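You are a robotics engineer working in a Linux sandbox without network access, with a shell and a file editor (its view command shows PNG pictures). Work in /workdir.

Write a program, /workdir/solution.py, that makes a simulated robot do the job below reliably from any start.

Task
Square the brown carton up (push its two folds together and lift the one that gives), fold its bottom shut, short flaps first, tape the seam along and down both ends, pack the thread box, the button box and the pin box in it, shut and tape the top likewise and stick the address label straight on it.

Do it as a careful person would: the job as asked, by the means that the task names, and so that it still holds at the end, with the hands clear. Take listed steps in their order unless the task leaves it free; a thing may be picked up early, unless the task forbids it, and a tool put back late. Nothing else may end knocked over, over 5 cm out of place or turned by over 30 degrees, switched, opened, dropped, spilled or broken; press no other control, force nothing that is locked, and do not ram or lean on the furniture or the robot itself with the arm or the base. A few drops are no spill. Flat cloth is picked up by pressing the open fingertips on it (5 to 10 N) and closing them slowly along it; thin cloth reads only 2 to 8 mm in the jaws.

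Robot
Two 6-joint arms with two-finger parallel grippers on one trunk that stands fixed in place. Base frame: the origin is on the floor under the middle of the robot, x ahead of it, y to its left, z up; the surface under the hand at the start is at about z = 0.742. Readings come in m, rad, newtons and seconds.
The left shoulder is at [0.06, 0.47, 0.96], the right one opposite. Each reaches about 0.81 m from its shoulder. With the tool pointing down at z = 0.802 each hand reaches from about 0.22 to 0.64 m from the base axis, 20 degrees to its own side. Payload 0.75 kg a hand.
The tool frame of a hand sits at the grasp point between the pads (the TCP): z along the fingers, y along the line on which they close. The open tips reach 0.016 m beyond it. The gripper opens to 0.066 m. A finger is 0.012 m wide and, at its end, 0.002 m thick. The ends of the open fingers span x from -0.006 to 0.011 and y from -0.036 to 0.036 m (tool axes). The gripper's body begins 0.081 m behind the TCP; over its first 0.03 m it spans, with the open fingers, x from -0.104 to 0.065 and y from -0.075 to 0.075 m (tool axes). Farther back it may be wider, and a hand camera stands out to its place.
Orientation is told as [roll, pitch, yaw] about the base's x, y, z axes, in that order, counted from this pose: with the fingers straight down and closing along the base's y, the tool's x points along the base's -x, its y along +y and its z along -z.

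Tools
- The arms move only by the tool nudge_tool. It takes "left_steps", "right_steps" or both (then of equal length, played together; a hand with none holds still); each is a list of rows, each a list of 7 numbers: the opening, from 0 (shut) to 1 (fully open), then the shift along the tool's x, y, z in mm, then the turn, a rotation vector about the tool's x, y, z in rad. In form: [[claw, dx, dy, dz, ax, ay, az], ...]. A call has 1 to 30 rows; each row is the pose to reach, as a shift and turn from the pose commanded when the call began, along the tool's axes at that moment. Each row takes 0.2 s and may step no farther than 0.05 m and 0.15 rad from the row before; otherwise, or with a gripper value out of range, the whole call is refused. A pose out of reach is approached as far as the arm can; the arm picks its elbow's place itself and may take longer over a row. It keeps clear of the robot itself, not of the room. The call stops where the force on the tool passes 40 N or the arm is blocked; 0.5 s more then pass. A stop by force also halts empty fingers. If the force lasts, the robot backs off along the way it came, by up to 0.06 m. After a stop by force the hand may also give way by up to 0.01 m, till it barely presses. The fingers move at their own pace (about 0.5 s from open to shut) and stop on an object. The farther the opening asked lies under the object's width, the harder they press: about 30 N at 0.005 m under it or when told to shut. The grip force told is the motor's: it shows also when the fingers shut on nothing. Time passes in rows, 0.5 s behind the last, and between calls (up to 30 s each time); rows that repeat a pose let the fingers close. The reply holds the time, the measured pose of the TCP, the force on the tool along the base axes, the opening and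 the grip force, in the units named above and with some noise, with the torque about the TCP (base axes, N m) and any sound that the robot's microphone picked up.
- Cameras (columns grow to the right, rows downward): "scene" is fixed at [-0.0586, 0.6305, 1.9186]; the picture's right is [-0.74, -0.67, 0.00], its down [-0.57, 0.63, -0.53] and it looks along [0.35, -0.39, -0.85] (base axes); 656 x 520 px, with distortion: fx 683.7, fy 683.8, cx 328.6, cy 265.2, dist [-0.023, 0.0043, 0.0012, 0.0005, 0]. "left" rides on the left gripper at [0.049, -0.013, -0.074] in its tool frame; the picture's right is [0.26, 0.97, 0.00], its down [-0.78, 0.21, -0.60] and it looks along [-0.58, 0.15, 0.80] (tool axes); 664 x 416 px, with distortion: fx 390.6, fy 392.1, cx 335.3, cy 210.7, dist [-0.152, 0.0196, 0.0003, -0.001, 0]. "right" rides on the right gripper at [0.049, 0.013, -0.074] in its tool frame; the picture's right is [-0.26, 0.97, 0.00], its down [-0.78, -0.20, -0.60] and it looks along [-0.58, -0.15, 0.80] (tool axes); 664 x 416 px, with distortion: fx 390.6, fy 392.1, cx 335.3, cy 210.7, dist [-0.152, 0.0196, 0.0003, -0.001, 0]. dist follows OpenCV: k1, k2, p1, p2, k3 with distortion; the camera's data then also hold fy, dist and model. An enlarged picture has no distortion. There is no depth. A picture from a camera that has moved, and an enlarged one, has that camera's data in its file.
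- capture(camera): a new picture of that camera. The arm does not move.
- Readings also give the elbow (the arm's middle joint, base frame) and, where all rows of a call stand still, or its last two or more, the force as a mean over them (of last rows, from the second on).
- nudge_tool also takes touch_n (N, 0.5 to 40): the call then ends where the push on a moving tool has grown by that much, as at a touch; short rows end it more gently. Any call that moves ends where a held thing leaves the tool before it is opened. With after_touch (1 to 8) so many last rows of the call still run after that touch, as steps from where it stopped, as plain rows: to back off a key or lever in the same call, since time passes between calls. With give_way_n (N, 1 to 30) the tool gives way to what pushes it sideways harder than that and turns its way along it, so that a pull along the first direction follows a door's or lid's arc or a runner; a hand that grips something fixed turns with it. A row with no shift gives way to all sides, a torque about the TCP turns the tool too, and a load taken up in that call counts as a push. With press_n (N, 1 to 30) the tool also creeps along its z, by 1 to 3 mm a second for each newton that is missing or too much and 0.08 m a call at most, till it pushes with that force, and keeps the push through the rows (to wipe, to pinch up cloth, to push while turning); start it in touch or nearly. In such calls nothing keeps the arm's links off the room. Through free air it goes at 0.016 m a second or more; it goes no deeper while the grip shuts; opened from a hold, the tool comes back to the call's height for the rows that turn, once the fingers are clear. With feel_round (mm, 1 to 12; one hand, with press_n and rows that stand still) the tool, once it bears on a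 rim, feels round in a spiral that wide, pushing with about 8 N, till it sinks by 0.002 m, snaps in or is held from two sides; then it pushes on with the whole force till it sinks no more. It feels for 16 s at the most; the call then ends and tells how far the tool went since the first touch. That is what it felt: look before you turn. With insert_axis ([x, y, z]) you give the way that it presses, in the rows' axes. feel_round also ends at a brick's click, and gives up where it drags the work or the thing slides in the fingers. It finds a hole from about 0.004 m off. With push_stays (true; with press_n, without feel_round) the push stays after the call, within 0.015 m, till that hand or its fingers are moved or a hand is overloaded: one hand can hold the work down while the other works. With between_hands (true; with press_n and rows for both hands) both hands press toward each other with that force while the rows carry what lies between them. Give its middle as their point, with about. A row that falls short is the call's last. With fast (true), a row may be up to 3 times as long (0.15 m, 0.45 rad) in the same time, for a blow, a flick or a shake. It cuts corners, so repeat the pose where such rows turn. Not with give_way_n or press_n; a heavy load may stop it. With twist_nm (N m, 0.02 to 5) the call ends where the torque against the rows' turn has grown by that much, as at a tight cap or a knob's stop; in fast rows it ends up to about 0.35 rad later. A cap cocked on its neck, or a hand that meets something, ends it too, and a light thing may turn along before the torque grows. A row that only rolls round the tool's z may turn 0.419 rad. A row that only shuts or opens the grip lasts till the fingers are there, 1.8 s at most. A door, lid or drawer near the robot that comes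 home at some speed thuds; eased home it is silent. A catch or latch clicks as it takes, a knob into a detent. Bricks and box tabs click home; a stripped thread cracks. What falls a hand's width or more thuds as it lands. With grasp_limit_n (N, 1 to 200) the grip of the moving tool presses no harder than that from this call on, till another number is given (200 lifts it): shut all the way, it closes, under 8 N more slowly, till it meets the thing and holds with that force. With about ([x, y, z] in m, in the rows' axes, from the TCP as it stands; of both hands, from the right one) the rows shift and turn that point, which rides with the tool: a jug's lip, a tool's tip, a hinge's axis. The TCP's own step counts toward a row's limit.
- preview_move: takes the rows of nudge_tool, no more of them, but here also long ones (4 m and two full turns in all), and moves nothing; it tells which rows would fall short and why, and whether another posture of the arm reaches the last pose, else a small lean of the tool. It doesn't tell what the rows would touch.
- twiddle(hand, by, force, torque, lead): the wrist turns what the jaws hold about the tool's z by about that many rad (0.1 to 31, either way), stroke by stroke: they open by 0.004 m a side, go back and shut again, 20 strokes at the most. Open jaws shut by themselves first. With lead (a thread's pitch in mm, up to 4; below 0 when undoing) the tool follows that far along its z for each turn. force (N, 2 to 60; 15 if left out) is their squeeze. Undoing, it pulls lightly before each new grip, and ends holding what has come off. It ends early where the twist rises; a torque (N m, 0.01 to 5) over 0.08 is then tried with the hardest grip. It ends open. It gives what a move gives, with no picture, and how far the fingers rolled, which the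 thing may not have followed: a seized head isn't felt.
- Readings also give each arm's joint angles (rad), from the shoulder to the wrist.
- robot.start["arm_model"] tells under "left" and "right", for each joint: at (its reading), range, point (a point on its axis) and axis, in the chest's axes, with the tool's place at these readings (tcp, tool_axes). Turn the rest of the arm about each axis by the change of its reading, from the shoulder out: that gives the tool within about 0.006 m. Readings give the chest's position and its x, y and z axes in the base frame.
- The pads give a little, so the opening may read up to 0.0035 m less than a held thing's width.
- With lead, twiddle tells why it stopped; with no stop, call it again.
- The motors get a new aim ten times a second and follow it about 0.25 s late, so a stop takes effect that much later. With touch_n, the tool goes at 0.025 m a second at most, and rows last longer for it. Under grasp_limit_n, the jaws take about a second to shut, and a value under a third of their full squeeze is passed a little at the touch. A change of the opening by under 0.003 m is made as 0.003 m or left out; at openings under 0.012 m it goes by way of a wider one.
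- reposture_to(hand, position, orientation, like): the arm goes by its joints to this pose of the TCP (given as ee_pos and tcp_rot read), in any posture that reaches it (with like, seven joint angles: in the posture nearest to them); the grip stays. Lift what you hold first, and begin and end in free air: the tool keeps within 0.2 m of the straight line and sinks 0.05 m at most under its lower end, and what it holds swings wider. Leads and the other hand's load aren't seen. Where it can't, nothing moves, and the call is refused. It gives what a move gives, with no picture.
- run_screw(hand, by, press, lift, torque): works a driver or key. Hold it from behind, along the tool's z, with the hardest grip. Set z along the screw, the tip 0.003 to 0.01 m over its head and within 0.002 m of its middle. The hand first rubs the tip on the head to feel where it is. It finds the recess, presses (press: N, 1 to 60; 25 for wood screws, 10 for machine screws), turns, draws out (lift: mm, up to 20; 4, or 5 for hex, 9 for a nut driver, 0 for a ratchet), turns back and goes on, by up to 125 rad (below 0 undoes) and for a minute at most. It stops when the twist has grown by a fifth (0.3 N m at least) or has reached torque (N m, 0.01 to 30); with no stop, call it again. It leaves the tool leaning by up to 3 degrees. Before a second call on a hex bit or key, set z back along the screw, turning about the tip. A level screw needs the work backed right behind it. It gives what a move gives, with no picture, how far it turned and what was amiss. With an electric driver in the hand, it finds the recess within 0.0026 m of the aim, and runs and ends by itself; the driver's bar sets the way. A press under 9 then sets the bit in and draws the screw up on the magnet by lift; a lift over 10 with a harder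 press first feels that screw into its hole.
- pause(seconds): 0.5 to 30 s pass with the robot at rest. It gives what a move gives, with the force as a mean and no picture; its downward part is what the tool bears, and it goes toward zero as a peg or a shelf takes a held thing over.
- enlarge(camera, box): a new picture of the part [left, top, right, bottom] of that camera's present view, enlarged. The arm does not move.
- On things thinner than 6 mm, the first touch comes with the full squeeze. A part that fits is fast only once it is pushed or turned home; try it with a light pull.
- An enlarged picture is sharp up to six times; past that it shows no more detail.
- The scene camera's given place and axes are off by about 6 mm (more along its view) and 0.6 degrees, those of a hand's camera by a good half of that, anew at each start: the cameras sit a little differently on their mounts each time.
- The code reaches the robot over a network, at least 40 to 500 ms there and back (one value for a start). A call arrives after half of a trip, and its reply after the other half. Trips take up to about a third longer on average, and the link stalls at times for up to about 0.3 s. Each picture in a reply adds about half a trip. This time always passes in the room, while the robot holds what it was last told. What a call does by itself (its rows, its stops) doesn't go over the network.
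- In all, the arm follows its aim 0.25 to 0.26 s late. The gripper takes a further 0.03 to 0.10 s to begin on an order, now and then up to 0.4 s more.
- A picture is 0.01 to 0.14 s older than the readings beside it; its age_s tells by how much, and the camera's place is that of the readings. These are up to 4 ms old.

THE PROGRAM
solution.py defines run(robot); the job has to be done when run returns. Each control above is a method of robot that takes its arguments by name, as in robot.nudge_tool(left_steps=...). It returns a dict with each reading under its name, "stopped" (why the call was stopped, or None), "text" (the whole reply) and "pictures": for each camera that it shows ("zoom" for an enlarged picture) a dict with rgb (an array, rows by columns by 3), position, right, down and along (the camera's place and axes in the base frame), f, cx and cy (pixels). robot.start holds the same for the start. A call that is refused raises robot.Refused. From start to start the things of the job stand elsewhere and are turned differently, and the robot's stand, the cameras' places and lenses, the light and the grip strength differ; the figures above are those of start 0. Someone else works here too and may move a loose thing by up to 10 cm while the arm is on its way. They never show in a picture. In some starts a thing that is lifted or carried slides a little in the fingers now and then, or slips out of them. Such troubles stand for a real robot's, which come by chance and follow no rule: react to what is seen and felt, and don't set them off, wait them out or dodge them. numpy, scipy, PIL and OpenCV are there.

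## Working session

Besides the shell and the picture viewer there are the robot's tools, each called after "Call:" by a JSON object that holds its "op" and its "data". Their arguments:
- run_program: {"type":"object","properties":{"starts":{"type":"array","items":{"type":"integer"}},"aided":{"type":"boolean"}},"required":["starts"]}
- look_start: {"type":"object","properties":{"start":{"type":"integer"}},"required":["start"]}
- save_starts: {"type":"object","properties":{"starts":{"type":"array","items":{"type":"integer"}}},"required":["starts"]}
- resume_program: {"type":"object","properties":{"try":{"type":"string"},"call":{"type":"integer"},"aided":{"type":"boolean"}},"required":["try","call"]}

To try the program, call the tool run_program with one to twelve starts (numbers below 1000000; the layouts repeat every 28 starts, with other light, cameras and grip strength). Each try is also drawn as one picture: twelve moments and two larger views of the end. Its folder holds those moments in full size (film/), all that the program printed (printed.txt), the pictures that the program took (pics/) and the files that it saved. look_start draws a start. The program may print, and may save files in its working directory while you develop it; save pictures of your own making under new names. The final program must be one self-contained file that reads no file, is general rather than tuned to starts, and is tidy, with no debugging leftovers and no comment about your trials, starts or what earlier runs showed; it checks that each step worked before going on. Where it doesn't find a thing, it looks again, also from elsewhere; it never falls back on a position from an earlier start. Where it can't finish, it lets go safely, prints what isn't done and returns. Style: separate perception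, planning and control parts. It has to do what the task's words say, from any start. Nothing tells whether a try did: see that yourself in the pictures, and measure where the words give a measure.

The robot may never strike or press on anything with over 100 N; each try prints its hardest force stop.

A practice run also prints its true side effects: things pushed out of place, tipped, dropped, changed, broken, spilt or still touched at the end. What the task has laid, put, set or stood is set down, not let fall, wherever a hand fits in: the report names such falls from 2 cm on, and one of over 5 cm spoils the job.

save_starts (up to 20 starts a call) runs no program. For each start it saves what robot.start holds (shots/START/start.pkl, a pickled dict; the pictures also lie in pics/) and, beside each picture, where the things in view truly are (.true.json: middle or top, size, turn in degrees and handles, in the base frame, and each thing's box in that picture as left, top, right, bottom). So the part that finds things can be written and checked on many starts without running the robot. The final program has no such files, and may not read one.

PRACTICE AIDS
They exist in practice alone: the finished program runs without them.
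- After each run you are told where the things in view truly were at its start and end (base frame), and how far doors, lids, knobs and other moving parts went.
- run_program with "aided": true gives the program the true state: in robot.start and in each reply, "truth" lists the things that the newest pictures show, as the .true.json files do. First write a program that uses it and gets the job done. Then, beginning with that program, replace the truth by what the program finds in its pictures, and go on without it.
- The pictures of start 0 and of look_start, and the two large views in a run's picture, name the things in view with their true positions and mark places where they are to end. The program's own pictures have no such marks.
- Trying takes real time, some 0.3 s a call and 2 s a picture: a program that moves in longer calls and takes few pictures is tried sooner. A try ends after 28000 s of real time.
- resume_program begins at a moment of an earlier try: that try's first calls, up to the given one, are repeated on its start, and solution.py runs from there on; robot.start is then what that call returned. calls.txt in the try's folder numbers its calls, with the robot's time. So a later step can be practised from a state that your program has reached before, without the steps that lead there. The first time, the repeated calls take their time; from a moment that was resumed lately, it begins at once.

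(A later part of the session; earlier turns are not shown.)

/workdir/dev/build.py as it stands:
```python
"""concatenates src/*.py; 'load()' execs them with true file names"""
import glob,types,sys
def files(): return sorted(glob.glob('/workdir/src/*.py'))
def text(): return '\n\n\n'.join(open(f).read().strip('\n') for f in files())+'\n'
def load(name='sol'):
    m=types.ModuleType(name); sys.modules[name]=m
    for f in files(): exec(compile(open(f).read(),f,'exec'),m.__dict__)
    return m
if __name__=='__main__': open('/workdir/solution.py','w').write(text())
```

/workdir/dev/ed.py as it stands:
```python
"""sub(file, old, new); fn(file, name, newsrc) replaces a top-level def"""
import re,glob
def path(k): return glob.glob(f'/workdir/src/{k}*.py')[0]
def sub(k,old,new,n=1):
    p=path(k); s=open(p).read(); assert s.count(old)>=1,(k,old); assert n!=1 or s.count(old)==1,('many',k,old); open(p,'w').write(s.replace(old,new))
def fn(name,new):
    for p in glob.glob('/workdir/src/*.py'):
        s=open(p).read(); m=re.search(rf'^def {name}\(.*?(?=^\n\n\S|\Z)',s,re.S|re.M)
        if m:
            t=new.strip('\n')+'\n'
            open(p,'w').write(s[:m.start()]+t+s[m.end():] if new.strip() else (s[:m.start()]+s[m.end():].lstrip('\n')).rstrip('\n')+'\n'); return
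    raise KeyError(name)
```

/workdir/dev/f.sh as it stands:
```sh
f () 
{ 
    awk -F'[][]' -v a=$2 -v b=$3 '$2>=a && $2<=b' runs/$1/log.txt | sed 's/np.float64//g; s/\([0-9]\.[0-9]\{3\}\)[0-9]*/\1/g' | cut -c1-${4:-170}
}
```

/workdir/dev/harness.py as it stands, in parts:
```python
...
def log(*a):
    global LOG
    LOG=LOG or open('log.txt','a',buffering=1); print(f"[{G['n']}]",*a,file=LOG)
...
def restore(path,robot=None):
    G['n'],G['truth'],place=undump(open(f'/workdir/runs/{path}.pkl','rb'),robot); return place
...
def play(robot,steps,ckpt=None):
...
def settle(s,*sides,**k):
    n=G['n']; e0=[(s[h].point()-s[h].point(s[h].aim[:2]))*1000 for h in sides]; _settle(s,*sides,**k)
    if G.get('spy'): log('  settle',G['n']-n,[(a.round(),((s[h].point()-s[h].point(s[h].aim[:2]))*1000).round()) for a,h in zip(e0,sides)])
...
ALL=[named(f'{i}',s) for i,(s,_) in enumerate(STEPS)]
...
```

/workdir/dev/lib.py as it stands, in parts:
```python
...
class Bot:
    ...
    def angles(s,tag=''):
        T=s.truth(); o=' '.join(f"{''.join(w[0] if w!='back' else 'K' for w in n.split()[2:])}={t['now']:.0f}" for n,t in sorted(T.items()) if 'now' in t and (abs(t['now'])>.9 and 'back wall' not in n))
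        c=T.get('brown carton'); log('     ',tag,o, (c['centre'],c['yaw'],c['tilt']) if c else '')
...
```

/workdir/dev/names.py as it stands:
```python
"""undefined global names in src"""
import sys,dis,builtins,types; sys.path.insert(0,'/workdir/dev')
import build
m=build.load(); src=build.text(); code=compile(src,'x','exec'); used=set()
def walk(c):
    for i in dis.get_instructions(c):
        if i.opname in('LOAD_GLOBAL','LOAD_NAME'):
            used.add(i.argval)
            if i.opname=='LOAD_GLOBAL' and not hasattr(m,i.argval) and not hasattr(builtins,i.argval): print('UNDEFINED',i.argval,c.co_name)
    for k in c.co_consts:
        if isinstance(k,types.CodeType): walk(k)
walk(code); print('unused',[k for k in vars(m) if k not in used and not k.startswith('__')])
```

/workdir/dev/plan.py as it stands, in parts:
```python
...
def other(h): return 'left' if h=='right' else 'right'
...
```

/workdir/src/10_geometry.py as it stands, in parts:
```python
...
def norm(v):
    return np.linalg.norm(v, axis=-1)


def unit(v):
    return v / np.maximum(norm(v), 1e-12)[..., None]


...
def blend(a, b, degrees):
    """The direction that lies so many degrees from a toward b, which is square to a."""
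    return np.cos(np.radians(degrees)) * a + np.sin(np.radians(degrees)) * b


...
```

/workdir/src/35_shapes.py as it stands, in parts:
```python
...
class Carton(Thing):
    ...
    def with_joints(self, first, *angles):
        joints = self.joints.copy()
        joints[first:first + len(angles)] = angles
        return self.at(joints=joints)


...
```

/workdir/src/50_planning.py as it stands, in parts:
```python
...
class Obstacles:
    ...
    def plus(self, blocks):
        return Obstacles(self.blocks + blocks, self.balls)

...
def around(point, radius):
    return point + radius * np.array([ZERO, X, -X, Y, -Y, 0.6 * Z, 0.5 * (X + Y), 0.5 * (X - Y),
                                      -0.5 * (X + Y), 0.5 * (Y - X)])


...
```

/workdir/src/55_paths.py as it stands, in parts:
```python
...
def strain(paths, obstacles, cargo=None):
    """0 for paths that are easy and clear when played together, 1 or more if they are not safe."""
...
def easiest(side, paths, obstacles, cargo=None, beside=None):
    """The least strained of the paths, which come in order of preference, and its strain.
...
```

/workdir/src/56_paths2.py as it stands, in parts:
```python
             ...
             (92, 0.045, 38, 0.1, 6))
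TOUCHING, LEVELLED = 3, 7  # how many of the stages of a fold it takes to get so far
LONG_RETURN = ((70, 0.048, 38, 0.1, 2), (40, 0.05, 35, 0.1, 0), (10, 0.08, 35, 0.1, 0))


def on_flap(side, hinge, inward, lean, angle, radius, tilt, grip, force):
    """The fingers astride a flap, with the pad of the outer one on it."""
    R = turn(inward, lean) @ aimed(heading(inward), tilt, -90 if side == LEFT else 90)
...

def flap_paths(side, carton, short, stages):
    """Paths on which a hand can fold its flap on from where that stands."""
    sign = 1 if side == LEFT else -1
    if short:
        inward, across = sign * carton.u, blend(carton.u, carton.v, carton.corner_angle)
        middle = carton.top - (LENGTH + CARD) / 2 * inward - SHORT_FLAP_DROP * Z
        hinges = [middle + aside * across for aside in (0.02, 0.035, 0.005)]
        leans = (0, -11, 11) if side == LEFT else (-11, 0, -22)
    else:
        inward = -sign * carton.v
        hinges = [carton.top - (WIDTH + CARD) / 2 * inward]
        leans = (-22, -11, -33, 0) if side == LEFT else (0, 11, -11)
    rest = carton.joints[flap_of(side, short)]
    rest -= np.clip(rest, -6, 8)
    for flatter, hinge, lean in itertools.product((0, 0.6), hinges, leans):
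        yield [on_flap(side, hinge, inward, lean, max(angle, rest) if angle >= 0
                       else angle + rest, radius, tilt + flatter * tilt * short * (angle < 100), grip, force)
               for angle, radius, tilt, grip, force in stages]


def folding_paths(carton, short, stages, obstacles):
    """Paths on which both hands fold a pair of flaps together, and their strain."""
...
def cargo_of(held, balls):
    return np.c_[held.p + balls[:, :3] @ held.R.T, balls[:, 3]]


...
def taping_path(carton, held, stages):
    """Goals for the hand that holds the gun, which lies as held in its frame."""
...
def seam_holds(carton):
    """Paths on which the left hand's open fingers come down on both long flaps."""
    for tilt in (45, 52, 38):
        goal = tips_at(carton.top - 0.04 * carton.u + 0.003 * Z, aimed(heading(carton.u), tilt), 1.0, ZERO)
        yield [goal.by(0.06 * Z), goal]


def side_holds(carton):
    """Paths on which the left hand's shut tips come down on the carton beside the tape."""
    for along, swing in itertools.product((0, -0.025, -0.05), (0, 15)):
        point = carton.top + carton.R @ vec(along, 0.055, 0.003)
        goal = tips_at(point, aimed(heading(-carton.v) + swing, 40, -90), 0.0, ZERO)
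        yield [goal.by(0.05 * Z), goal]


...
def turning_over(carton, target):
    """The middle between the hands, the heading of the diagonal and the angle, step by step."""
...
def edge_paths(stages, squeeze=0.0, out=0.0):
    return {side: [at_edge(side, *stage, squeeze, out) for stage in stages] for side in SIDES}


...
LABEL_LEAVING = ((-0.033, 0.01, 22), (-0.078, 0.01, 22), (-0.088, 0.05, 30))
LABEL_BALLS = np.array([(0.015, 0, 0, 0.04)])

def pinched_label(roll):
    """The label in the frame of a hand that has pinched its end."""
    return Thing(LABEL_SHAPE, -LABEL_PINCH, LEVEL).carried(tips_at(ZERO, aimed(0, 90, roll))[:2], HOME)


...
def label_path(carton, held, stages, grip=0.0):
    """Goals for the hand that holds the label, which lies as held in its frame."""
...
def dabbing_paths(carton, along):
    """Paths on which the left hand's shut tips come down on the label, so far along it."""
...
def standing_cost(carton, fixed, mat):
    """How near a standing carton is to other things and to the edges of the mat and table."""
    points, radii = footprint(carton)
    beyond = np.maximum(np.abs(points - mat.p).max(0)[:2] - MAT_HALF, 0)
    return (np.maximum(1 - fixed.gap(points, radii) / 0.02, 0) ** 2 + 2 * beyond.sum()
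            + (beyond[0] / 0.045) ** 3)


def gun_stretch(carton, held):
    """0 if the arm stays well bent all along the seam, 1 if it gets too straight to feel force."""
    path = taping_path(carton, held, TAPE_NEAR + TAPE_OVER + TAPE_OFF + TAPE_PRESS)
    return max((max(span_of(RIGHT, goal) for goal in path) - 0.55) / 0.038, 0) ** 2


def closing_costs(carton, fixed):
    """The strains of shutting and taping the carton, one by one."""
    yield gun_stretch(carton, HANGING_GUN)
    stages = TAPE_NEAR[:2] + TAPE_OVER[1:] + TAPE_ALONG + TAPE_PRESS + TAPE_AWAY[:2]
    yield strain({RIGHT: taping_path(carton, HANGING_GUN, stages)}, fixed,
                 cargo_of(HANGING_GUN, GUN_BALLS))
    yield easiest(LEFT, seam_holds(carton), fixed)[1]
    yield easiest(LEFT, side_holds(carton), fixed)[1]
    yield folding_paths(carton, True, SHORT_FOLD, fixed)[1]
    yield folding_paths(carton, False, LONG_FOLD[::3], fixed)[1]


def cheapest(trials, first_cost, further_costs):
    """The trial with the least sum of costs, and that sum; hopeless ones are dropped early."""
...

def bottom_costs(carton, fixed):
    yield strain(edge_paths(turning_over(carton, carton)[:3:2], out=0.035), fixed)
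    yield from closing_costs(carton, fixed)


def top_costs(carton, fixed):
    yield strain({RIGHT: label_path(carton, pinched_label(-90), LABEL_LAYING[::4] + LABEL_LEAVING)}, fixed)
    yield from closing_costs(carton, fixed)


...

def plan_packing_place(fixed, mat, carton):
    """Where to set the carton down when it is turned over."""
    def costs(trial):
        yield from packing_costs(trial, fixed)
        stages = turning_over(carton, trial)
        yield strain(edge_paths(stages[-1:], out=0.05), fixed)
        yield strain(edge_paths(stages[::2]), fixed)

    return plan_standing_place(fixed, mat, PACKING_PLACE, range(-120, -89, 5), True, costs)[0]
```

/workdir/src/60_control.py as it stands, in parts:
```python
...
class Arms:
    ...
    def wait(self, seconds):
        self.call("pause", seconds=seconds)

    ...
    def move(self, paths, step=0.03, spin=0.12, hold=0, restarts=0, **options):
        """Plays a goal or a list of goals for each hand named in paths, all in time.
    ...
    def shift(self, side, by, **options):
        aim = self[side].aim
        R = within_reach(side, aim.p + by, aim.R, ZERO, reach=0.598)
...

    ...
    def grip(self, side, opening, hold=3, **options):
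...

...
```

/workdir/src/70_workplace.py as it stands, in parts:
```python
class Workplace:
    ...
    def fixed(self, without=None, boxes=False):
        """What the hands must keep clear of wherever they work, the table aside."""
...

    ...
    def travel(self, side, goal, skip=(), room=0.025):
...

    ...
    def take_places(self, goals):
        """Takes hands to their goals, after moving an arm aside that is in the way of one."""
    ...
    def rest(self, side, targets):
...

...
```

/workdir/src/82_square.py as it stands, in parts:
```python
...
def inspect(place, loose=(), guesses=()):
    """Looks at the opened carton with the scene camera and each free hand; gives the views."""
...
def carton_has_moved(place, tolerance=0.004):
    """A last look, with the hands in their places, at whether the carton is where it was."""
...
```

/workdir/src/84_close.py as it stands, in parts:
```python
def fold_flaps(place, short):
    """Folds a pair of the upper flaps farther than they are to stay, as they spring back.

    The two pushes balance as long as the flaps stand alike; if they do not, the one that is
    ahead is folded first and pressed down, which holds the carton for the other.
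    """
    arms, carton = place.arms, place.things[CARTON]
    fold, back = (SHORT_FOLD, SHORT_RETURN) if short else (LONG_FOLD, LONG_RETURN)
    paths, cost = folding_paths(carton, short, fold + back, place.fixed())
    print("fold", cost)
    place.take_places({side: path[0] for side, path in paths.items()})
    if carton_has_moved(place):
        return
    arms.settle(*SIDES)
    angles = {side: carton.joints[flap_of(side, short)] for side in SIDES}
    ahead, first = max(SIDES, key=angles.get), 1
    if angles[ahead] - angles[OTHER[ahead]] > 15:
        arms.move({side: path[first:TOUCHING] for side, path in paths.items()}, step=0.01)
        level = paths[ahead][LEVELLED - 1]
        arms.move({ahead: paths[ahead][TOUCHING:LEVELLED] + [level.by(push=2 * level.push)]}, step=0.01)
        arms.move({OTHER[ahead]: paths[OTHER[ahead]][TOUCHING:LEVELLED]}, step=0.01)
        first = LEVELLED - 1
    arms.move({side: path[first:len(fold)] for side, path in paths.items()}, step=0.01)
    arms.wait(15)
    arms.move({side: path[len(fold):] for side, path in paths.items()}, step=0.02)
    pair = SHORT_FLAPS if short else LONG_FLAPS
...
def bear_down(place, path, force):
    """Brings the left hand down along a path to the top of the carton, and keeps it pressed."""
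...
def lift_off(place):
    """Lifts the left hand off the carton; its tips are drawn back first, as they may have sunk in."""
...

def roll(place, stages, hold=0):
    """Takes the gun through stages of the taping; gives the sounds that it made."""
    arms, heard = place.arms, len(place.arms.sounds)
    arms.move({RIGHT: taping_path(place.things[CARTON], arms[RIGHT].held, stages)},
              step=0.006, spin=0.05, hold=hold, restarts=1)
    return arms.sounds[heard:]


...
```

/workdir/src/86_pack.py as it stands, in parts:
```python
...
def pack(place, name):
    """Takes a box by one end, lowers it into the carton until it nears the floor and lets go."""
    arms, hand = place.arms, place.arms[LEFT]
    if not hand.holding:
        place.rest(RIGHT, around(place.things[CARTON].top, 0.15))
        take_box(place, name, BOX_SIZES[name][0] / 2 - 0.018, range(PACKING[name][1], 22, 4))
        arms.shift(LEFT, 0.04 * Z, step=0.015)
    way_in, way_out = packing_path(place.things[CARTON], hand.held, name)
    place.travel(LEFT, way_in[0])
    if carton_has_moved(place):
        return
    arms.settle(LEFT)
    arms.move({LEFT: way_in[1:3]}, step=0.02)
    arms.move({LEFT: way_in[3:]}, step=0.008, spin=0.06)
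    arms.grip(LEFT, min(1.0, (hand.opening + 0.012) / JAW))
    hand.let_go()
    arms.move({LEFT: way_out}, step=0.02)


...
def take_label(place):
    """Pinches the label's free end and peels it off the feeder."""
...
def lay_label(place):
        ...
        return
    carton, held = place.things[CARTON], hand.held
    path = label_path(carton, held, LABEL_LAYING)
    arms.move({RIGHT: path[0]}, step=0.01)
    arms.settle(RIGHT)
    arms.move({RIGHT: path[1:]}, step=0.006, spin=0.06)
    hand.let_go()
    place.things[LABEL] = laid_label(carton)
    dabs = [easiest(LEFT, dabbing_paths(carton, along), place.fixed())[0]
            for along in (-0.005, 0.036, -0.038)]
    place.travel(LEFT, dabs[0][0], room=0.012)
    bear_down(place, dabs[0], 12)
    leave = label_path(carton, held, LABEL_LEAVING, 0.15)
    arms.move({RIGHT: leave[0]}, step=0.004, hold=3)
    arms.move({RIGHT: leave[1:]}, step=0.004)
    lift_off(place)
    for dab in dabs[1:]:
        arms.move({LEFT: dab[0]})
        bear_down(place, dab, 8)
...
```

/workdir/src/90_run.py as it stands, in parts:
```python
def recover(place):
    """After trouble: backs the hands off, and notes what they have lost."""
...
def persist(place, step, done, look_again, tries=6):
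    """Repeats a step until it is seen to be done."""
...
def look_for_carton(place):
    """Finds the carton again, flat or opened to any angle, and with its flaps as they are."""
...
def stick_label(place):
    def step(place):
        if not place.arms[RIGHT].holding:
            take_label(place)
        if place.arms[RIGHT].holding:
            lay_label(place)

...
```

Call:
{"op": "resume_program", "data": {"try": "087_start2", "call": 407, "aided": true}}

```text
start 2: the program ran to its end; ended at 973 s after 26 calls; force stops 1, the hardest at 42 N; side effects: pc carton right top is still touched; picture: runs/090_start2/film.png
truly, at the start (base frame, m): brown carton middle [0.421, 0.041, 0.744], turned -80.0 degrees; thread box middle [0.337, 0.316, 0.757], turned -84.0 degrees; brown carton inside top [0.38, 0.034, 0.815], turned -80.0 degrees; button box middle [0.55, 0.295, 0.756], turned 119.0 degrees; pin box middle [0.445, 0.33, 0.753], turned -145.0 degrees; address label middle [0.318, -0.278, 0.815], turned -110.0 degrees; brown carton back bottom flap middle [0.363, -0.111, 0.753], turned to 0.0 degrees (shut 90.0, open 0.0); brown carton back wall middle [0.445, -0.097, 0.753], turned to 178.0 degrees (shut 90.0, open 0.0); brown carton front bottom flap middle [0.339, 0.026, 0.744], turned to 0.0 degrees (shut 90.0, open 0.0); brown carton left bottom flap middle [0.337, 0.057, 0.75], turned to 0.0 degrees (shut 90.0, open 0.0); brown carton left wall middle [0.416, 0.07, 0.75], turned to 2.0 degrees (shut 90.0, open 0.0); label feeder middle [0.349, -0.289, 0.777], turned -110.0 degrees; brown carton back top flap middle [0.528, -0.083, 0.753], turned to 0.0 degrees (shut 90.0, open 0.0); brown carton left top flap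 middle [0.495, 0.084, 0.75], turned to 0.0 degrees (shut 90.0, open 0.0); brown carton front top flap middle [0.504, 0.055, 0.744], turned to 0.0 degrees (shut 90.0, open 0.0); blue tape gun middle [0.59, -0.372, 0.769], turned 73.0 degrees
truly, at the end (base frame, m): brown carton middle [0.383, 0.038, 0.792], turned -19.0 degrees; thread box middle [0.423, -0.039, 0.766], turned -104.0 degrees; button box middle [0.313, 0.016, 0.765], turned 69.0 degrees; pin box middle [0.372, 0.001, 0.763], turned -109.0 degrees; address label middle [0.318, -0.278, 0.815], turned -110.0 degrees; brown carton right top flap middle [0.463, -0.066, 0.871], turned to -12.2 degrees (shut 90.0, open 0.0); brown carton front top flap middle [0.383, 0.038, 0.876], turned to 0.7 degrees (shut 90.0, open 0.0); brown carton right wall middle [0.456, -0.063, 0.792], turned to 89.5 degrees (shut 90.0, open 0.0); brown carton left top flap middle [0.29, -0.005, 0.859], turned to 49.5 degrees (shut 90.0, open 0.0); brown carton front bottom flap middle [0.372, 0.005, 0.744], turned to 90.2 degrees (shut 90.0, open 0.0); brown carton back top flap middle [0.337, -0.097, 0.876], turned to 0.8 degrees (shut 90.0, open 0.0); brown carton left wall middle [0.264, 0.004, 0.792], turned to 89.5 degrees (shut 90.0, open 0.0); brown carton back wall middle [0.337, -0.098, 0.792], turned to 90.5 degrees (shut 90.0, open 0.0); brown carton right bottom flap middle [0.422, -0.052, 0.748], turned to 89.9 degrees (shut 90.0, open 0.0); brown carton back bottom flap middle [0.349, -0.064, 0.744], turned to 90.2 degrees (shut 90.0, open 0.0); label feeder middle [0.349, -0.289, 0.777], turned -110.0 degrees
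truly, parts that move: brown carton back bottom flap turns from 90 (shut) to 0 (open) degrees: 0 at the start, 0 to 90.2 on the way, 90.2 at the end; brown carton back wall turns from 90 (shut) to 0 (open) degrees: 178 at the start, 90.5 to 178 on the way, 90.5 at the end; brown carton front bottom flap turns from 90 (shut) to 0 (open) degrees: 0 at the start, 0 to 90.2 on the way, 90.2 at the end; brown carton left bottom flap turns from 90 (shut) to 0 (open) degrees: 0 at the start, 0 to 89.9 on the way, 89.9 at the end; brown carton left wall turns from 90 (shut) to 0 (open) degrees: 2 at the start, 2 to 89.5 on the way, 89.5 at the end; brown carton back top flap turns from 90 (shut) to 0 (open) degrees: 0 at the start, 0 to 0.8 on the way, 0.8 at the end; brown carton left top flap turns from 90 (shut) to 0 (open) degrees: 0 at the start, 0 to 105.7 on the way, 49.5 at the end; brown carton front top flap turns from 90 (shut) to 0 (open) degrees: 0 at the start, 0 to 0.7 on the way, 0.7 at the end
```

```bash
cd /workdir; tail -3 runs/090_start2/log.txt | cut -c1-250; cat > solution.py <<'E'
import sys; sys.path.insert(0,'/workdir/dev')
from harness import *
_ff=sol.fold_flaps; done=[]
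def ff(place,short):
    if short or done: return _ff(place,short)
    done.append(1); arms=place.arms; carton=place.things[CARTON]
    paths,cost=folding_paths(carton,short,LONG_FOLD+LONG_RETURN,place.fixed())
    place.take_places({s: p[0] for s,p in paths.items()}); arms.settle(*SIDES)
    arms.move({s: p[1:3] for s,p in paths.items()}, step=0.01)
    arms.grip(RIGHT,0.0)
    arms.move({LEFT: paths[LEFT][3:]}, step=0.01)
    arms.grip(RIGHT,0.7); arms.shift(RIGHT,.06*Z)
    log('UNEQUAL'); look_for_carton(place)
sol.fold_flaps=ff
def exp(place):
    place.gun_lift=None; recover(place); look_for_carton(place)
def run(robot): play(robot,[exp,ALL[9],ALL[10],ALL[11],ALL[12]],'090_start2/trouble')
E
cat /tmp/D.out
```

```text
[433] !! stopped in row 8 (right hand): the force on the tool passed its limit at 42 N (the readings are from after the stop); the commanded pose is now the measured one
[433] TROUBLE exp stopped in row 8 (right hand): the force on the tool passed its limit at 42 N (the readings are from after the stop); the commanded pose is now the measured one ['exp:13', 'fold_flaps:23', 'move:167', 'send:115', '_send:219']
[433] CKPT trouble t=973 real=45 cpu=2
```

Call:
{"op": "resume_program", "data": {"try": "090_start2", "call": 433, "aided": true}}

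```text
start 2: the program ran to its end; ended at 1614 s after 317 calls; force stops 4, the hardest at 43 N; side effects: pc label is still touched; picture: runs/091_start2/film.png
truly, at the start (base frame, m): brown carton middle [0.421, 0.041, 0.744], turned -80.0 degrees; thread box middle [0.337, 0.316, 0.757], turned -84.0 degrees; brown carton inside top [0.38, 0.034, 0.815], turned -80.0 degrees; button box middle [0.55, 0.295, 0.756], turned 119.0 degrees; pin box middle [0.445, 0.33, 0.753], turned -145.0 degrees; address label middle [0.318, -0.278, 0.815], turned -110.0 degrees; brown carton back bottom flap middle [0.363, -0.111, 0.753], turned to 0.0 degrees (shut 90.0, open 0.0); brown carton back wall middle [0.445, -0.097, 0.753], turned to 178.0 degrees (shut 90.0, open 0.0); brown carton front bottom flap middle [0.339, 0.026, 0.744], turned to 0.0 degrees (shut 90.0, open 0.0); brown carton left bottom flap middle [0.337, 0.057, 0.75], turned to 0.0 degrees (shut 90.0, open 0.0); brown carton left wall middle [0.416, 0.07, 0.75], turned to 2.0 degrees (shut 90.0, open 0.0); label feeder middle [0.349, -0.289, 0.777], turned -110.0 degrees; brown carton back top flap middle [0.528, -0.083, 0.753], turned to 0.0 degrees (shut 90.0, open 0.0); brown carton left top flap middle [0.495, 0.084, 0.75], turned to 0.0 degrees (shut 90.0, open 0.0); brown carton front top flap middle [0.504, 0.055, 0.744], turned to 0.0 degrees (shut 90.0, open 0.0); blue tape gun middle [0.59, -0.372, 0.769], turned 73.0 degrees
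truly, at the end (base frame, m): brown carton middle [0.466, 0.014, 0.792], turned -35.0 degrees; address label middle [0.24, -0.244, 1.3], turned -103.0 degrees; brown carton left top flap middle [0.371, -0.006, 0.836], turned to 90.0 degrees (shut 90.0, open 0.0); brown carton front top flap middle [0.446, -0.015, 0.84], turned to 90.3 degrees (shut 90.0, open 0.0); brown carton left wall middle [0.342, 0.014, 0.792], turned to 89.5 degrees (shut 90.0, open 0.0); brown carton back top flap middle [0.405, -0.074, 0.84], turned to 90.2 degrees (shut 90.0, open 0.0); brown carton right top flap middle [0.479, -0.083, 0.836], turned to 90.0 degrees (shut 90.0, open 0.0); brown carton back wall middle [0.384, -0.104, 0.792], turned to 90.5 degrees (shut 90.0, open 0.0); brown carton right wall middle [0.508, -0.104, 0.792], turned to 89.5 degrees (shut 90.0, open 0.0)
truly, parts that move: brown carton back bottom flap turns from 90 (shut) to 0 (open) degrees: 0 at the start, 0 to 90.2 on the way, 90 at the end; brown carton back wall turns from 90 (shut) to 0 (open) degrees: 178 at the start, 90.5 to 178 on the way, 90.5 at the end; brown carton front bottom flap turns from 90 (shut) to 0 (open) degrees: 0 at the start, 0 to 90.2 on the way, 90 at the end; brown carton left bottom flap turns from 90 (shut) to 0 (open) degrees: 0 at the start, 0 to 89.9 on the way, 89.7 at the end; brown carton left wall turns from 90 (shut) to 0 (open) degrees: 2 at the start, 2 to 89.5 on the way, 89.5 at the end; brown carton back top flap turns from 90 (shut) to 0 (open) degrees: 0 at the start, -11.9 to 90.3 on the way, 90.2 at the end; brown carton left top flap turns from 90 (shut) to 0 (open) degrees: 0 at the start, 0 to 139.9 on the way, 90 at the end; brown carton front top flap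 turns from 90 (shut) to 0 (open) degrees: 0 at the start, -3.7 to 90.3 on the way, 90.3 at the end
```

```bash
cd /workdir; . dev/f.sh; f 091_start2 430 760 150 | grep -v '  roll\|heard\|closing place\|\] track\|\] spot' | sed 's/(array(\(.*\)), \(-[0-9.]*\)) /\1 \2 /; s/[Kflr]bf=90 //g; s/ (\[0.*//; s/(the readings.*//' ; cat /tmp/D.out
```

```text
[447]    true [ 0.359, -0.028,  0.792] -20.0 ltf=48 lw=90 rtf=-2 rw=90
[447] CKPT exp t=995 real=62 cpu=2
[452]    true [ 0.359, -0.028,  0.792] -20.0 ltf=48 lw=90 rtf=-2 rw=90
[463]    true [ 0.399, -0.084,  0.792] -31.0 ftf=-1 ltf=48 lw=90 rtf=-2 rw=90
[463] fold 0.044
[468]    true [ 0.399, -0.084,  0.792] -31.0 ftf=-1 ltf=48 lw=90 rtf=-2 rw=90
[475] !! stopped in row 8 (right hand): the force on the tool passed its limit at 43 N 
[475] Trying again, as stopped in row 8 (right hand): the force on the tool passed its limit at 43 N 
[489]    true [ 0.359, -0.05 ,  0.792] -26.0 ftf=-1 ltf=43 lw=90 rtf=-3 rw=90
[494]    true [ 0.359, -0.05 ,  0.792] -26.0 ftf=-1 ltf=43 lw=90 rtf=-3 rw=90
[504]    true [ 0.4  , -0.085,  0.792] -31.0 ftf=-1 ltf=43 lw=90 rtf=-3 rw=90
[504] fold 0.045
[509]    true [ 0.4  , -0.085,  0.792] -31.0 ftf=-1 ltf=43 lw=90 rtf=-3 rw=90
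[516] !! stopped in row 8 (right hand): the force on the tool passed its limit at 41 N 
[516] Trying again, as stopped in row 8 (right hand): the force on the tool passed its limit at 41 N 
[530]    true [ 0.362, -0.053,  0.792] -25.0 ftf=-1 ltf=46 lw=90 rtf=-2 rw=90
[535]    true [ 0.362, -0.053,  0.792] -25.0 ftf=-1 ltf=46 lw=90 rtf=-2 rw=90
[548]    true [ 0.397, -0.087,  0.792] -31.0 ftf=-1 ltf=46 lw=90 rtf=-2 rw=90
[548] fold 0.040
[553]    true [ 0.397, -0.087,  0.792] -31.0 ftf=-1 ltf=46 lw=90 rtf=-2 rw=90
[560] !! stopped in row 5 (right hand): the force on the tool passed its limit at 40 N 
[560] Trying again, as stopped in row 5 (right hand): the force on the tool passed its limit at 40 N 
[574]    true [ 0.395, -0.077,  0.792] -29.0 ftf=-1 ltf=57 lw=90 rtf=53 rw=90
[574] fold 0.008
[579]    true [ 0.395, -0.077,  0.792] -29.0 ftf=-1 ltf=57 lw=90 rtf=53 rw=90
[590]    true [ 0.396, -0.078,  0.792] -29.0 ltf=84 lw=90 rtf=83 rw=90
[599] UNEQUAL
[605]    true [ 0.417, -0.053,  0.792] -34.0 Ktf=-1 ftf=41 ltf=86 lw=90 rtf=85 rw=90
[605] fold 0.241
[610]    true [ 0.417, -0.053,  0.792] -34.0 Ktf=-1 ftf=41 ltf=86 lw=90 rtf=85 rw=90
[622]    true [ 0.426, -0.046,  0.792] -36.0 Ktf=52 ftf=52 ltf=87 lw=90 rtf=87 rw=90
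[622] CKPT 9 t=1350 real=372 cpu=19
[625] recognise tape gun [ 0.593 -0.336  0.769] 72 [0.74]
[642]    true [ 0.426, -0.046,  0.792] -36.0 Ktf=52 ftf=52 ltf=87 lw=90 rtf=87 rw=90
[646] bear [-0.001 -0.002  0.005]
[648] gun 0.51 [1. 1. 9.] [ 0. -1.  0.]
[660] bear [ 0.001  0.002  -0.000]
[685] recognise tape gun [ 0.598 -0.337  0.769] 71 [0.75]
[695]    true [ 0.425, -0.045,  0.792] -35.0 Ktf=90
[695] tape [0.73 0.75 0.58 0.58 0.65 0.61 0.58 0.6  0.42 0.46]
[695] CKPT 10 t=1523 real=565 cpu=21
[698] recognise label feeder [ 0.315 -0.278  0.816] -20 [0.83]
[707] Trying again, as the right hand cannot reach [0.415 0.001 0.941].
[716]    true [ 0.425, -0.045,  0.792] -35.0 Ktf=90 ftf=90 ltf=90 lw=90 rtf=90 rw=90
[716] Trying again, as the right hand cannot reach [0.414 0.    0.941].
[725]    true [ 0.425, -0.045,  0.792] -35.0 Ktf=90 ftf=90 ltf=90 lw=90 rtf=90 rw=90
[725] Trying again, as the right hand cannot reach [ 0.415 -0.     0.941].
[734]    true [ 0.425, -0.045,  0.792] -35.0 Ktf=90 ftf=90 ltf=90 lw=90 rtf=90 rw=90
[734] Trying again, as the right hand cannot reach [0.415 0.    0.941].
[742]    true [ 0.425, -0.045,  0.792] -35.0 Ktf=90 ftf=90 ltf=90 lw=90 rtf=90 rw=90
[742] Trying again, as the right hand cannot reach [0.414 0.    0.941].
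[750]    true [ 0.425, -0.045,  0.792] -35.0 Ktf=90 ftf=90 ltf=90 lw=90 rtf=90 rw=90
[750] Trying again, as the right hand cannot reach [0.415 0.    0.941].
[750] TROUBLE 11 the right hand cannot reach [0.415 0.    0.941] ['<lambda>:87', 'stick_label:144', 'persist:27']
[750] CKPT trouble t=1613 real=668 cpu=24
0 300 calls 22s {'roll arms': -7}
2 294 calls 17s {'roll arms': -7}
4 291 calls 21s {'roll arms': -7}
8 309 calls 26s {'roll arms': -7}
24 306 calls 33s {'roll arms': -7}
26 284 calls 17s {'roll arms': -7}
7 319 calls 35s {'roll arms': -7}
15 297 calls 15s {'roll arms': -7}
21 320 calls 26s {'roll arms': -7}
25 309 calls 25s {'roll arms': -7}
```

```bash
cd /workdir; cat > /tmp/e5.py <<'E'
import sys; sys.path.insert(0,'/workdir/dev')
from ed import *
sub('84','''    if angles[ahead] - angles[OTHER[ahead]] > 15:''','''    if not short and angles[ahead] - angles[OTHER[ahead]] > 15:''')
sub('84','''    The two pushes balance as long as the flaps stand alike; if they do not, the one that is
    ahead is folded first and pressed down, which holds the carton for the other.
''','''    The two pushes balance as long as the flaps stand alike. A long flap that is ahead is folded
    first and pressed down, which holds the carton for the other.
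''')
sub('56','''    rest -= np.clip(rest, -6, 8)''','''    rest -= np.clip(rest, -6, 3)''')
fn('closing_costs','''def taping_costs(carton, fixed):
    """The strains of taping the carton, one by one."""
    yield gun_stretch(carton, HANGING_GUN)
    stages = TAPE_NEAR[:2] + TAPE_OVER[1:] + TAPE_ALONG + TAPE_PRESS + TAPE_AWAY[:2]
    yield strain({RIGHT: taping_path(carton, HANGING_GUN, stages)}, fixed,
                 cargo_of(HANGING_GUN, GUN_BALLS))
    yield easiest(LEFT, seam_holds(carton), fixed)[1]
    yield easiest(LEFT, side_holds(carton), fixed)[1]


def folding_costs(carton, fixed):
    yield folding_paths(carton, True, SHORT_FOLD, fixed)[1]
    yield folding_paths(carton, False, LONG_FOLD[::3], fixed)[1]


def labelling_costs(carton, fixed):
    stages = LABEL_LAYING[::4] + LABEL_LEAVING
    yield strain({RIGHT: label_path(carton, pinched_label(-90), stages)}, fixed)
    yield easiest(LEFT, dabbing_paths(carton, LABEL_DABS[1]), fixed)[1]
''')
fn('bottom_costs','''def bottom_costs(carton, fixed):
    yield strain(edge_paths(turning_over(carton, carton)[:3:2], out=0.035), fixed)
    yield from taping_costs(carton, fixed)
    yield from folding_costs(carton, fixed)
''')
fn('top_costs','''def top_costs(carton, fixed):
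    for costs in (labelling_costs, taping_costs, folding_costs):
        yield from costs(carton, fixed)
''')
sub('56','''def plan_packing_place(''','''def plan_shove(carton, costs, fixed, fixed_without_gun, mat):
    """By how much to slide the shut carton for a step with these costs; None if not at all."""
    now = sum(costs(carton, fixed_without_gun))
    if now < 1.5:
        return None
    shifts = np.arange(-0.075, 0.076, 0.015)
    target, least = cheapest(
        [carton.at(carton.p + vec(x, y, 0)) for x in shifts for y in shifts],
        lambda trial: standing_cost(trial, fixed, mat) + 8 * norm(trial.p - carton.p),
        lambda trial: costs(trial, fixed_without_gun))
    return target.p - carton.p if least < now + standing_cost(carton, fixed, mat) - 0.5 else None


def plan_packing_place(''')
sub('56','''LABEL_BALLS = ''','''LABEL_DABS = (-0.005, 0.036, -0.038)
LABEL_BALLS = ''')
sub('86','''    dabs = [easiest(LEFT, dabbing_paths(carton, along), place.fixed())[0]
            for along in (-0.005, 0.036, -0.038)]
''','''    dabs = [easiest(LEFT, dabbing_paths(carton, along), place.fixed())[0] for along in LABEL_DABS]
''')
sub('84','''def roll(place, stages''','''def shove_within_reach(place, costs):
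    """Presses on the shut carton and slides it, if the next step is too hard where it stands."""
    for _ in range(3):
        carton = place.things[CARTON]
        shift = plan_shove(carton, costs, place.fixed(boxes=True), place.fixed(without=GUN),
                           place.things["mat"])
        print("shove", shift)
        if shift is None:
            return
        hold = easiest(LEFT, seam_holds(carton), place.fixed())[0]
        place.rest(RIGHT, around(carton.top, 0.15))
        place.travel(LEFT, hold[0])
        if not carton_has_moved(place):
            bear_down(place, hold, 10)
            place.arms.move({LEFT: [hold[1].by(shift, push=force * unit(shift) - 10 * Z)
                                    for force in (4, 0)]}, step=0.005)
            lift_off(place)
            place.things[CARTON] = carton.at(carton.p + shift)
            inspect(place)


def roll(place, stages''')
sub('90','''        if not hand.holding:
            persist(place, take_gun''','''        if not hand.holding:
            shove_within_reach(place, taping_costs)
            persist(place, take_gun''')
sub('90','''        if not place.arms[RIGHT].holding:
            take_label(place)''','''        shove_within_reach(place, labelling_costs)
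        if not place.arms[RIGHT].holding:
            take_label(place)''')
E
python3 /tmp/e5.py; python3 dev/names.py; grep -h CKPT runs/091_start2/log.txt; cat > solution.py <<'E'
import sys; sys.path.insert(0,'/workdir/dev')
from harness import *
def exp(place):
    place.gun_lift=None; recover(place); look_for_carton(place)
_ff=sol.fold_flaps; done=[]
def ff(place,short):
    if short or done: return _ff(place,short)
    done.append(1); arms=place.arms; carton=place.things[CARTON]
    paths,cost=folding_paths(carton,short,LONG_FOLD+LONG_RETURN,place.fixed())
    place.take_places({s: p[0] for s,p in paths.items()}); arms.settle(*SIDES)
    arms.move({s: p[1:3] for s,p in paths.items()}, step=0.01)
    arms.grip(RIGHT,0.0)
    arms.move({LEFT: paths[LEFT][3:]}, step=0.01)
    arms.grip(RIGHT,0.7); arms.shift(RIGHT,.06*Z)
    log('UNEQUAL'); look_for_carton(place)
sol.fold_flaps=ff
def run(robot): play(robot,[exp,ALL[9],ALL[10],ALL[11],ALL[12]],'090_start2/trouble')
E
python3 dev/dry.py 2 7
```

```text
unused ['least_squares', 'slope', 'NEUTRAL', 'run']
[447] CKPT exp t=995 real=62 cpu=2
[622] CKPT 9 t=1350 real=372 cpu=19
[695] CKPT 10 t=1523 real=565 cpu=21
[750] CKPT trouble t=1613 real=668 cpu=24
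2 294 calls 16s {'roll arms': -7}
7 319 calls 33s {'roll arms': -7}
```

Call:
{"op": "resume_program", "data": {"try": "090_start2", "call": 433, "aided": true}}

```text
start 2: the program ran to its end; ended at 1424 s after 239 calls; force stops 7, the hardest at 48 N; side effects: pc carton right top is still touched; picture: runs/092_start2/film.png
truly, at the start (base frame, m): brown carton middle [0.421, 0.041, 0.744], turned -80.0 degrees; thread box middle [0.337, 0.316, 0.757], turned -84.0 degrees; brown carton inside top [0.38, 0.034, 0.815], turned -80.0 degrees; button box middle [0.55, 0.295, 0.756], turned 119.0 degrees; pin box middle [0.445, 0.33, 0.753], turned -145.0 degrees; address label middle [0.318, -0.278, 0.815], turned -110.0 degrees; brown carton back bottom flap middle [0.363, -0.111, 0.753], turned to 0.0 degrees (shut 90.0, open 0.0); brown carton back wall middle [0.445, -0.097, 0.753], turned to 178.0 degrees (shut 90.0, open 0.0); brown carton front bottom flap middle [0.339, 0.026, 0.744], turned to 0.0 degrees (shut 90.0, open 0.0); brown carton left bottom flap middle [0.337, 0.057, 0.75], turned to 0.0 degrees (shut 90.0, open 0.0); brown carton left wall middle [0.416, 0.07, 0.75], turned to 2.0 degrees (shut 90.0, open 0.0); label feeder middle [0.349, -0.289, 0.777], turned -110.0 degrees; brown carton back top flap middle [0.528, -0.083, 0.753], turned to 0.0 degrees (shut 90.0, open 0.0); brown carton left top flap middle [0.495, 0.084, 0.75], turned to 0.0 degrees (shut 90.0, open 0.0); brown carton front top flap middle [0.504, 0.055, 0.744], turned to 0.0 degrees (shut 90.0, open 0.0); blue tape gun middle [0.59, -0.372, 0.769], turned 73.0 degrees
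truly, at the end (base frame, m): brown carton middle [0.387, 0.014, 0.792], turned -23.0 degrees; thread box middle [0.433, -0.066, 0.766], turned -113.0 degrees; button box middle [0.326, -0.01, 0.765], turned 67.0 degrees; pin box middle [0.373, -0.023, 0.763], turned -113.0 degrees; address label middle [0.318, -0.278, 0.815], turned -110.0 degrees; brown carton right top flap middle [0.46, -0.096, 0.871], turned to -13.7 degrees (shut 90.0, open 0.0); brown carton front top flap middle [0.387, 0.014, 0.876], turned to -1.0 degrees (shut 90.0, open 0.0); brown carton right wall middle [0.452, -0.093, 0.792], turned to 89.5 degrees (shut 90.0, open 0.0); brown carton left top flap middle [0.29, -0.022, 0.86], turned to 49.0 degrees (shut 90.0, open 0.0); brown carton front bottom flap middle [0.373, -0.019, 0.744], turned to 89.9 degrees (shut 90.0, open 0.0); brown carton back top flap middle [0.331, -0.118, 0.876], turned to 0.8 degrees (shut 90.0, open 0.0); brown carton left wall middle [0.265, -0.012, 0.792], turned to 89.5 degrees (shut 90.0, open 0.0); brown carton back wall middle [0.331, -0.118, 0.792], turned to 90.5 degrees (shut 90.0, open 0.0); brown carton left bottom flap middle [0.298, -0.026, 0.748], turned to 89.7 degrees (shut 90.0, open 0.0); brown carton back bottom flap middle [0.345, -0.086, 0.744], turned to 89.9 degrees (shut 90.0, open 0.0); brown carton right bottom flap middle [0.419, -0.079, 0.748], turned to 89.7 degrees (shut 90.0, open 0.0)
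truly, parts that move: brown carton back bottom flap turns from 90 (shut) to 0 (open) degrees: 0 at the start, 0 to 90.2 on the way, 89.9 at the end; brown carton back wall turns from 90 (shut) to 0 (open) degrees: 178 at the start, 90.5 to 178 on the way, 90.5 at the end; brown carton front bottom flap turns from 90 (shut) to 0 (open) degrees: 0 at the start, 0 to 90.2 on the way, 89.9 at the end; brown carton left bottom flap turns from 90 (shut) to 0 (open) degrees: 0 at the start, 0 to 89.8 on the way, 89.7 at the end; brown carton left wall turns from 90 (shut) to 0 (open) degrees: 2 at the start, 2 to 89.5 on the way, 89.5 at the end; brown carton back top flap turns from 90 (shut) to 0 (open) degrees: 0 at the start, 0 to 0.8 on the way, 0.8 at the end; brown carton left top flap turns from 90 (shut) to 0 (open) degrees: 0 at the start, 0 to 51.5 on the way, 49 at the end; brown carton front top flap turns from 90 (shut) to 0 (open) degrees: 0 at the start, -4.3 to 0.7 on the way, -1 at the end
```

```bash
cd /workdir; cat > /tmp/e6.py <<'E'
import sys; sys.path.insert(0,'/workdir/dev')
from ed import *
fn('flap_of','')
fn('flap_paths','''def from_rest(stages, rest):
    """The stages of a fold for a flap that already stands at the angle rest."""
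    rest -= np.clip(rest, -6, 3)
    return [(angle + rest if angle < 0 else max(angle, rest), *more) for angle, *more in stages]


def folding_stages(carton, short):
    """Each hand's stages of folding a pair of flaps, and how many of them come before the return.

    The two pushes balance as long as the flaps stand alike. If one is far ahead, its hand braces
    the wall instead, while the other flap catches up.
    """
    fold, back = (SHORT_FOLD, SHORT_RETURN) if short else (LONG_FOLD, LONG_RETURN)
    rests = dict(zip((RIGHT, LEFT), carton.joints[list(SHORT_FLAPS if short else LONG_FLAPS)]))
    behind, ahead = sorted(SIDES, key=rests.get)
    if rests[behind] < min(rests[ahead] - 15, 38):
        count = len(BRACING) - 2
        return {ahead: BRACING, behind: from_rest(fold[:count] + back[-2:], rests[behind])}, count
    return {side: from_rest(fold + back, rests[side]) for side in SIDES}, len(fold)


def flap_paths(side, carton, short, stages):
    """Paths on which a hand can go through the stages at its flap."""
    sign = 1 if side == LEFT else -1
    if short:
        inward, across = sign * carton.u, blend(carton.u, carton.v, carton.corner_angle)
        middle = carton.top - (LENGTH + CARD) / 2 * inward - SHORT_FLAP_DROP * Z
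        hinges = [middle + aside * across for aside in (0.02, 0.035, 0.005)]
        leans = (0, -11, 11) if side == LEFT else (-11, 0, -22)
    else:
        inward = -sign * carton.v
        hinges = [carton.top - (WIDTH + CARD) / 2 * inward]
        leans = (-22, -11, -33, 0) if side == LEFT else (0, 11, -11)
    for flatter, hinge, lean in itertools.product((0, 13), hinges, leans):
        yield [on_flap(side, hinge, inward, lean, angle, radius, tilt + flatter * (angle < 100), *more)
               for angle, radius, tilt, *more in stages]
''')
fn('folding_paths','''def folding_paths(carton, short, obstacles):
    """Paths on which both hands fold a pair of flaps, where their return begins, their strain."""
    paths, (stages, count) = {}, folding_stages(carton, short)
    if short:
        blocks = carton.blocks()
        obstacles = obstacles.plus([blocks[3 + flap]._replace(half=blocks[3 + flap].half - 0.014)
                                    for flap in LONG_FLAPS])
    for side in (RIGHT, LEFT):
        paths[side] = easiest(side, flap_paths(side, carton, short, stages[side]), obstacles,
                              beside=paths.get(RIGHT))[0]
    return paths, count, strain(paths, obstacles)
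''')
sub('56','''TOUCHING, LEVELLED = 3, 7  # how many of the stages of a fold it takes to get so far
''','')
sub('56','''(10, 0.08, 35, 0.1, 0))
''','''(10, 0.08, 35, 0.1, 0))
BRACING = ((-12, 0.088, 22, 0.7, 0), (20, -0.016, 22, 0.7, 0),
           *((0, -0.014, 22, 0.7, force) for force in (1, 3, 3, 2, 1)),
           (20, -0.016, 22, 0.7, 0), (-12, 0.088, 22, 0.7, 0))
''')
fn('folding_costs','''def folding_costs(carton, fixed):
    for short in (True, False):
        yield folding_paths(carton.with_joints(UPPER, 0, 0, 0, 0), short, fixed)[2]
''')
fn('fold_flaps','''def fold_flaps(place, short):
    """Folds a pair of the upper flaps farther than they are to stay, as they spring back."""
    arms, carton = place.arms, place.things[CARTON]
    paths, count, cost = folding_paths(carton, short, place.fixed())
    print("fold", cost)
    place.take_places({side: path[0] for side, path in paths.items()})
    if carton_has_moved(place):
        return
    arms.settle(*SIDES)
    arms.move({side: path[1:count] for side, path in paths.items()}, step=0.01)
    arms.wait(15)
    arms.move({side: path[count:] for side, path in paths.items()}, step=0.02)
    pair = SHORT_FLAPS if short else LONG_FLAPS
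    joints = carton.joints.copy()
    joints[list(pair)] = 85 if short else 52
    place.things[CARTON] = carton.at(joints=joints)
    inspect(place, loose=pair)
''')
E
python3 /tmp/e6.py; python3 dev/names.py; sed -i 's/paths,cost=folding_paths(carton,short,LONG_FOLD+LONG_RETURN,place.fixed())/paths,_,cost=folding_paths(carton,short,place.fixed())/' solution.py; python3 dev/dry.py 2 7; cat > /tmp/b.py <<'E'
import sys; sys.path.insert(0,'/workdir/dev')
from harness import *
p=restore('087_start2/8'); c=p.things[CARTON]
for short,J in ((True,(0,0,0,48)),(True,(0,48,0,0)),(False,(40,85,0,85)),(False,(0,85,40,85))):
    paths,n,cost=folding_paths(c.with_joints(UPPER,*J),short,p.fixed()); print(short,J,n,round(cost,2),[len(x) for x in paths.values()])
E
python3 /tmp/b.py
```

```text
unused ['least_squares', 'slope', 'NEUTRAL', 'run']
2 291 calls 21s {'roll arms': -7}
7 319 calls 45s {}
True (0, 0, 0, 48) 7 0.0 [9, 9]
True (0, 48, 0, 0) 7 0.0 [9, 9]
False (40, 85, 0, 85) 7 0.0 [9, 9]
False (0, 85, 40, 85) 7 0.0 [9, 9]
```

Call:
{"op": "resume_program", "data": {"try": "090_start2", "call": 433, "aided": true}}

```text
start 2: the program ran to its end; ended at 1489 s after 224 calls; force stops 1, the hardest at 42 N; side effects: none; picture: runs/093_start2/film.png
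truly, at the start (base frame, m): brown carton middle [0.421, 0.041, 0.744], turned -80.0 degrees; thread box middle [0.337, 0.316, 0.757], turned -84.0 degrees; brown carton inside top [0.38, 0.034, 0.815], turned -80.0 degrees; button box middle [0.55, 0.295, 0.756], turned 119.0 degrees; pin box middle [0.445, 0.33, 0.753], turned -145.0 degrees; address label middle [0.318, -0.278, 0.815], turned -110.0 degrees; brown carton back bottom flap middle [0.363, -0.111, 0.753], turned to 0.0 degrees (shut 90.0, open 0.0); brown carton back wall middle [0.445, -0.097, 0.753], turned to 178.0 degrees (shut 90.0, open 0.0); brown carton front bottom flap middle [0.339, 0.026, 0.744], turned to 0.0 degrees (shut 90.0, open 0.0); brown carton left bottom flap middle [0.337, 0.057, 0.75], turned to 0.0 degrees (shut 90.0, open 0.0); brown carton left wall middle [0.416, 0.07, 0.75], turned to 2.0 degrees (shut 90.0, open 0.0); label feeder middle [0.349, -0.289, 0.777], turned -110.0 degrees; brown carton back top flap middle [0.528, -0.083, 0.753], turned to 0.0 degrees (shut 90.0, open 0.0); brown carton left top flap middle [0.495, 0.084, 0.75], turned to 0.0 degrees (shut 90.0, open 0.0); brown carton front top flap middle [0.504, 0.055, 0.744], turned to 0.0 degrees (shut 90.0, open 0.0); blue tape gun middle [0.59, -0.372, 0.769], turned 73.0 degrees
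truly, at the end (base frame, m): brown carton middle [0.448, 0.012, 0.792], turned -26.0 degrees; button box middle [0.371, -0.012, 0.765], turned 62.0 degrees; address label middle [0.434, -0.022, 0.842], turned -117.0 degrees; label feeder middle [0.349, -0.289, 0.777], turned -110.0 degrees; blue tape gun middle [0.596, -0.377, 0.769], turned 70.0 degrees; brown carton back wall middle [0.385, -0.117, 0.792], turned to 90.5 degrees (shut 90.0, open 0.0); brown carton back top flap middle [0.401, -0.085, 0.84], turned to 90.2 degrees (shut 90.0, open 0.0)
truly, parts that move: brown carton back bottom flap turns from 90 (shut) to 0 (open) degrees: 0 at the start, 0 to 90.2 on the way, 90 at the end; brown carton back wall turns from 90 (shut) to 0 (open) degrees: 178 at the start, 90.5 to 178 on the way, 90.5 at the end; brown carton front bottom flap turns from 90 (shut) to 0 (open) degrees: 0 at the start, 0 to 90.2 on the way, 90 at the end; brown carton left bottom flap turns from 90 (shut) to 0 (open) degrees: 0 at the start, 0 to 89.8 on the way, 89.7 at the end; brown carton left wall turns from 90 (shut) to 0 (open) degrees: 2 at the start, 2 to 89.5 on the way, 89.5 at the end; brown carton back top flap turns from 90 (shut) to 0 (open) degrees: 0 at the start, -11.9 to 90.3 on the way, 90.2 at the end; brown carton left top flap turns from 90 (shut) to 0 (open) degrees: 0 at the start, 0 to 139.8 on the way, 90 at the end; brown carton front top flap turns from 90 (shut) to 0 (open) degrees: 0 at the start, -2.9 to 90.4 on the way, 90.3 at the end
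```

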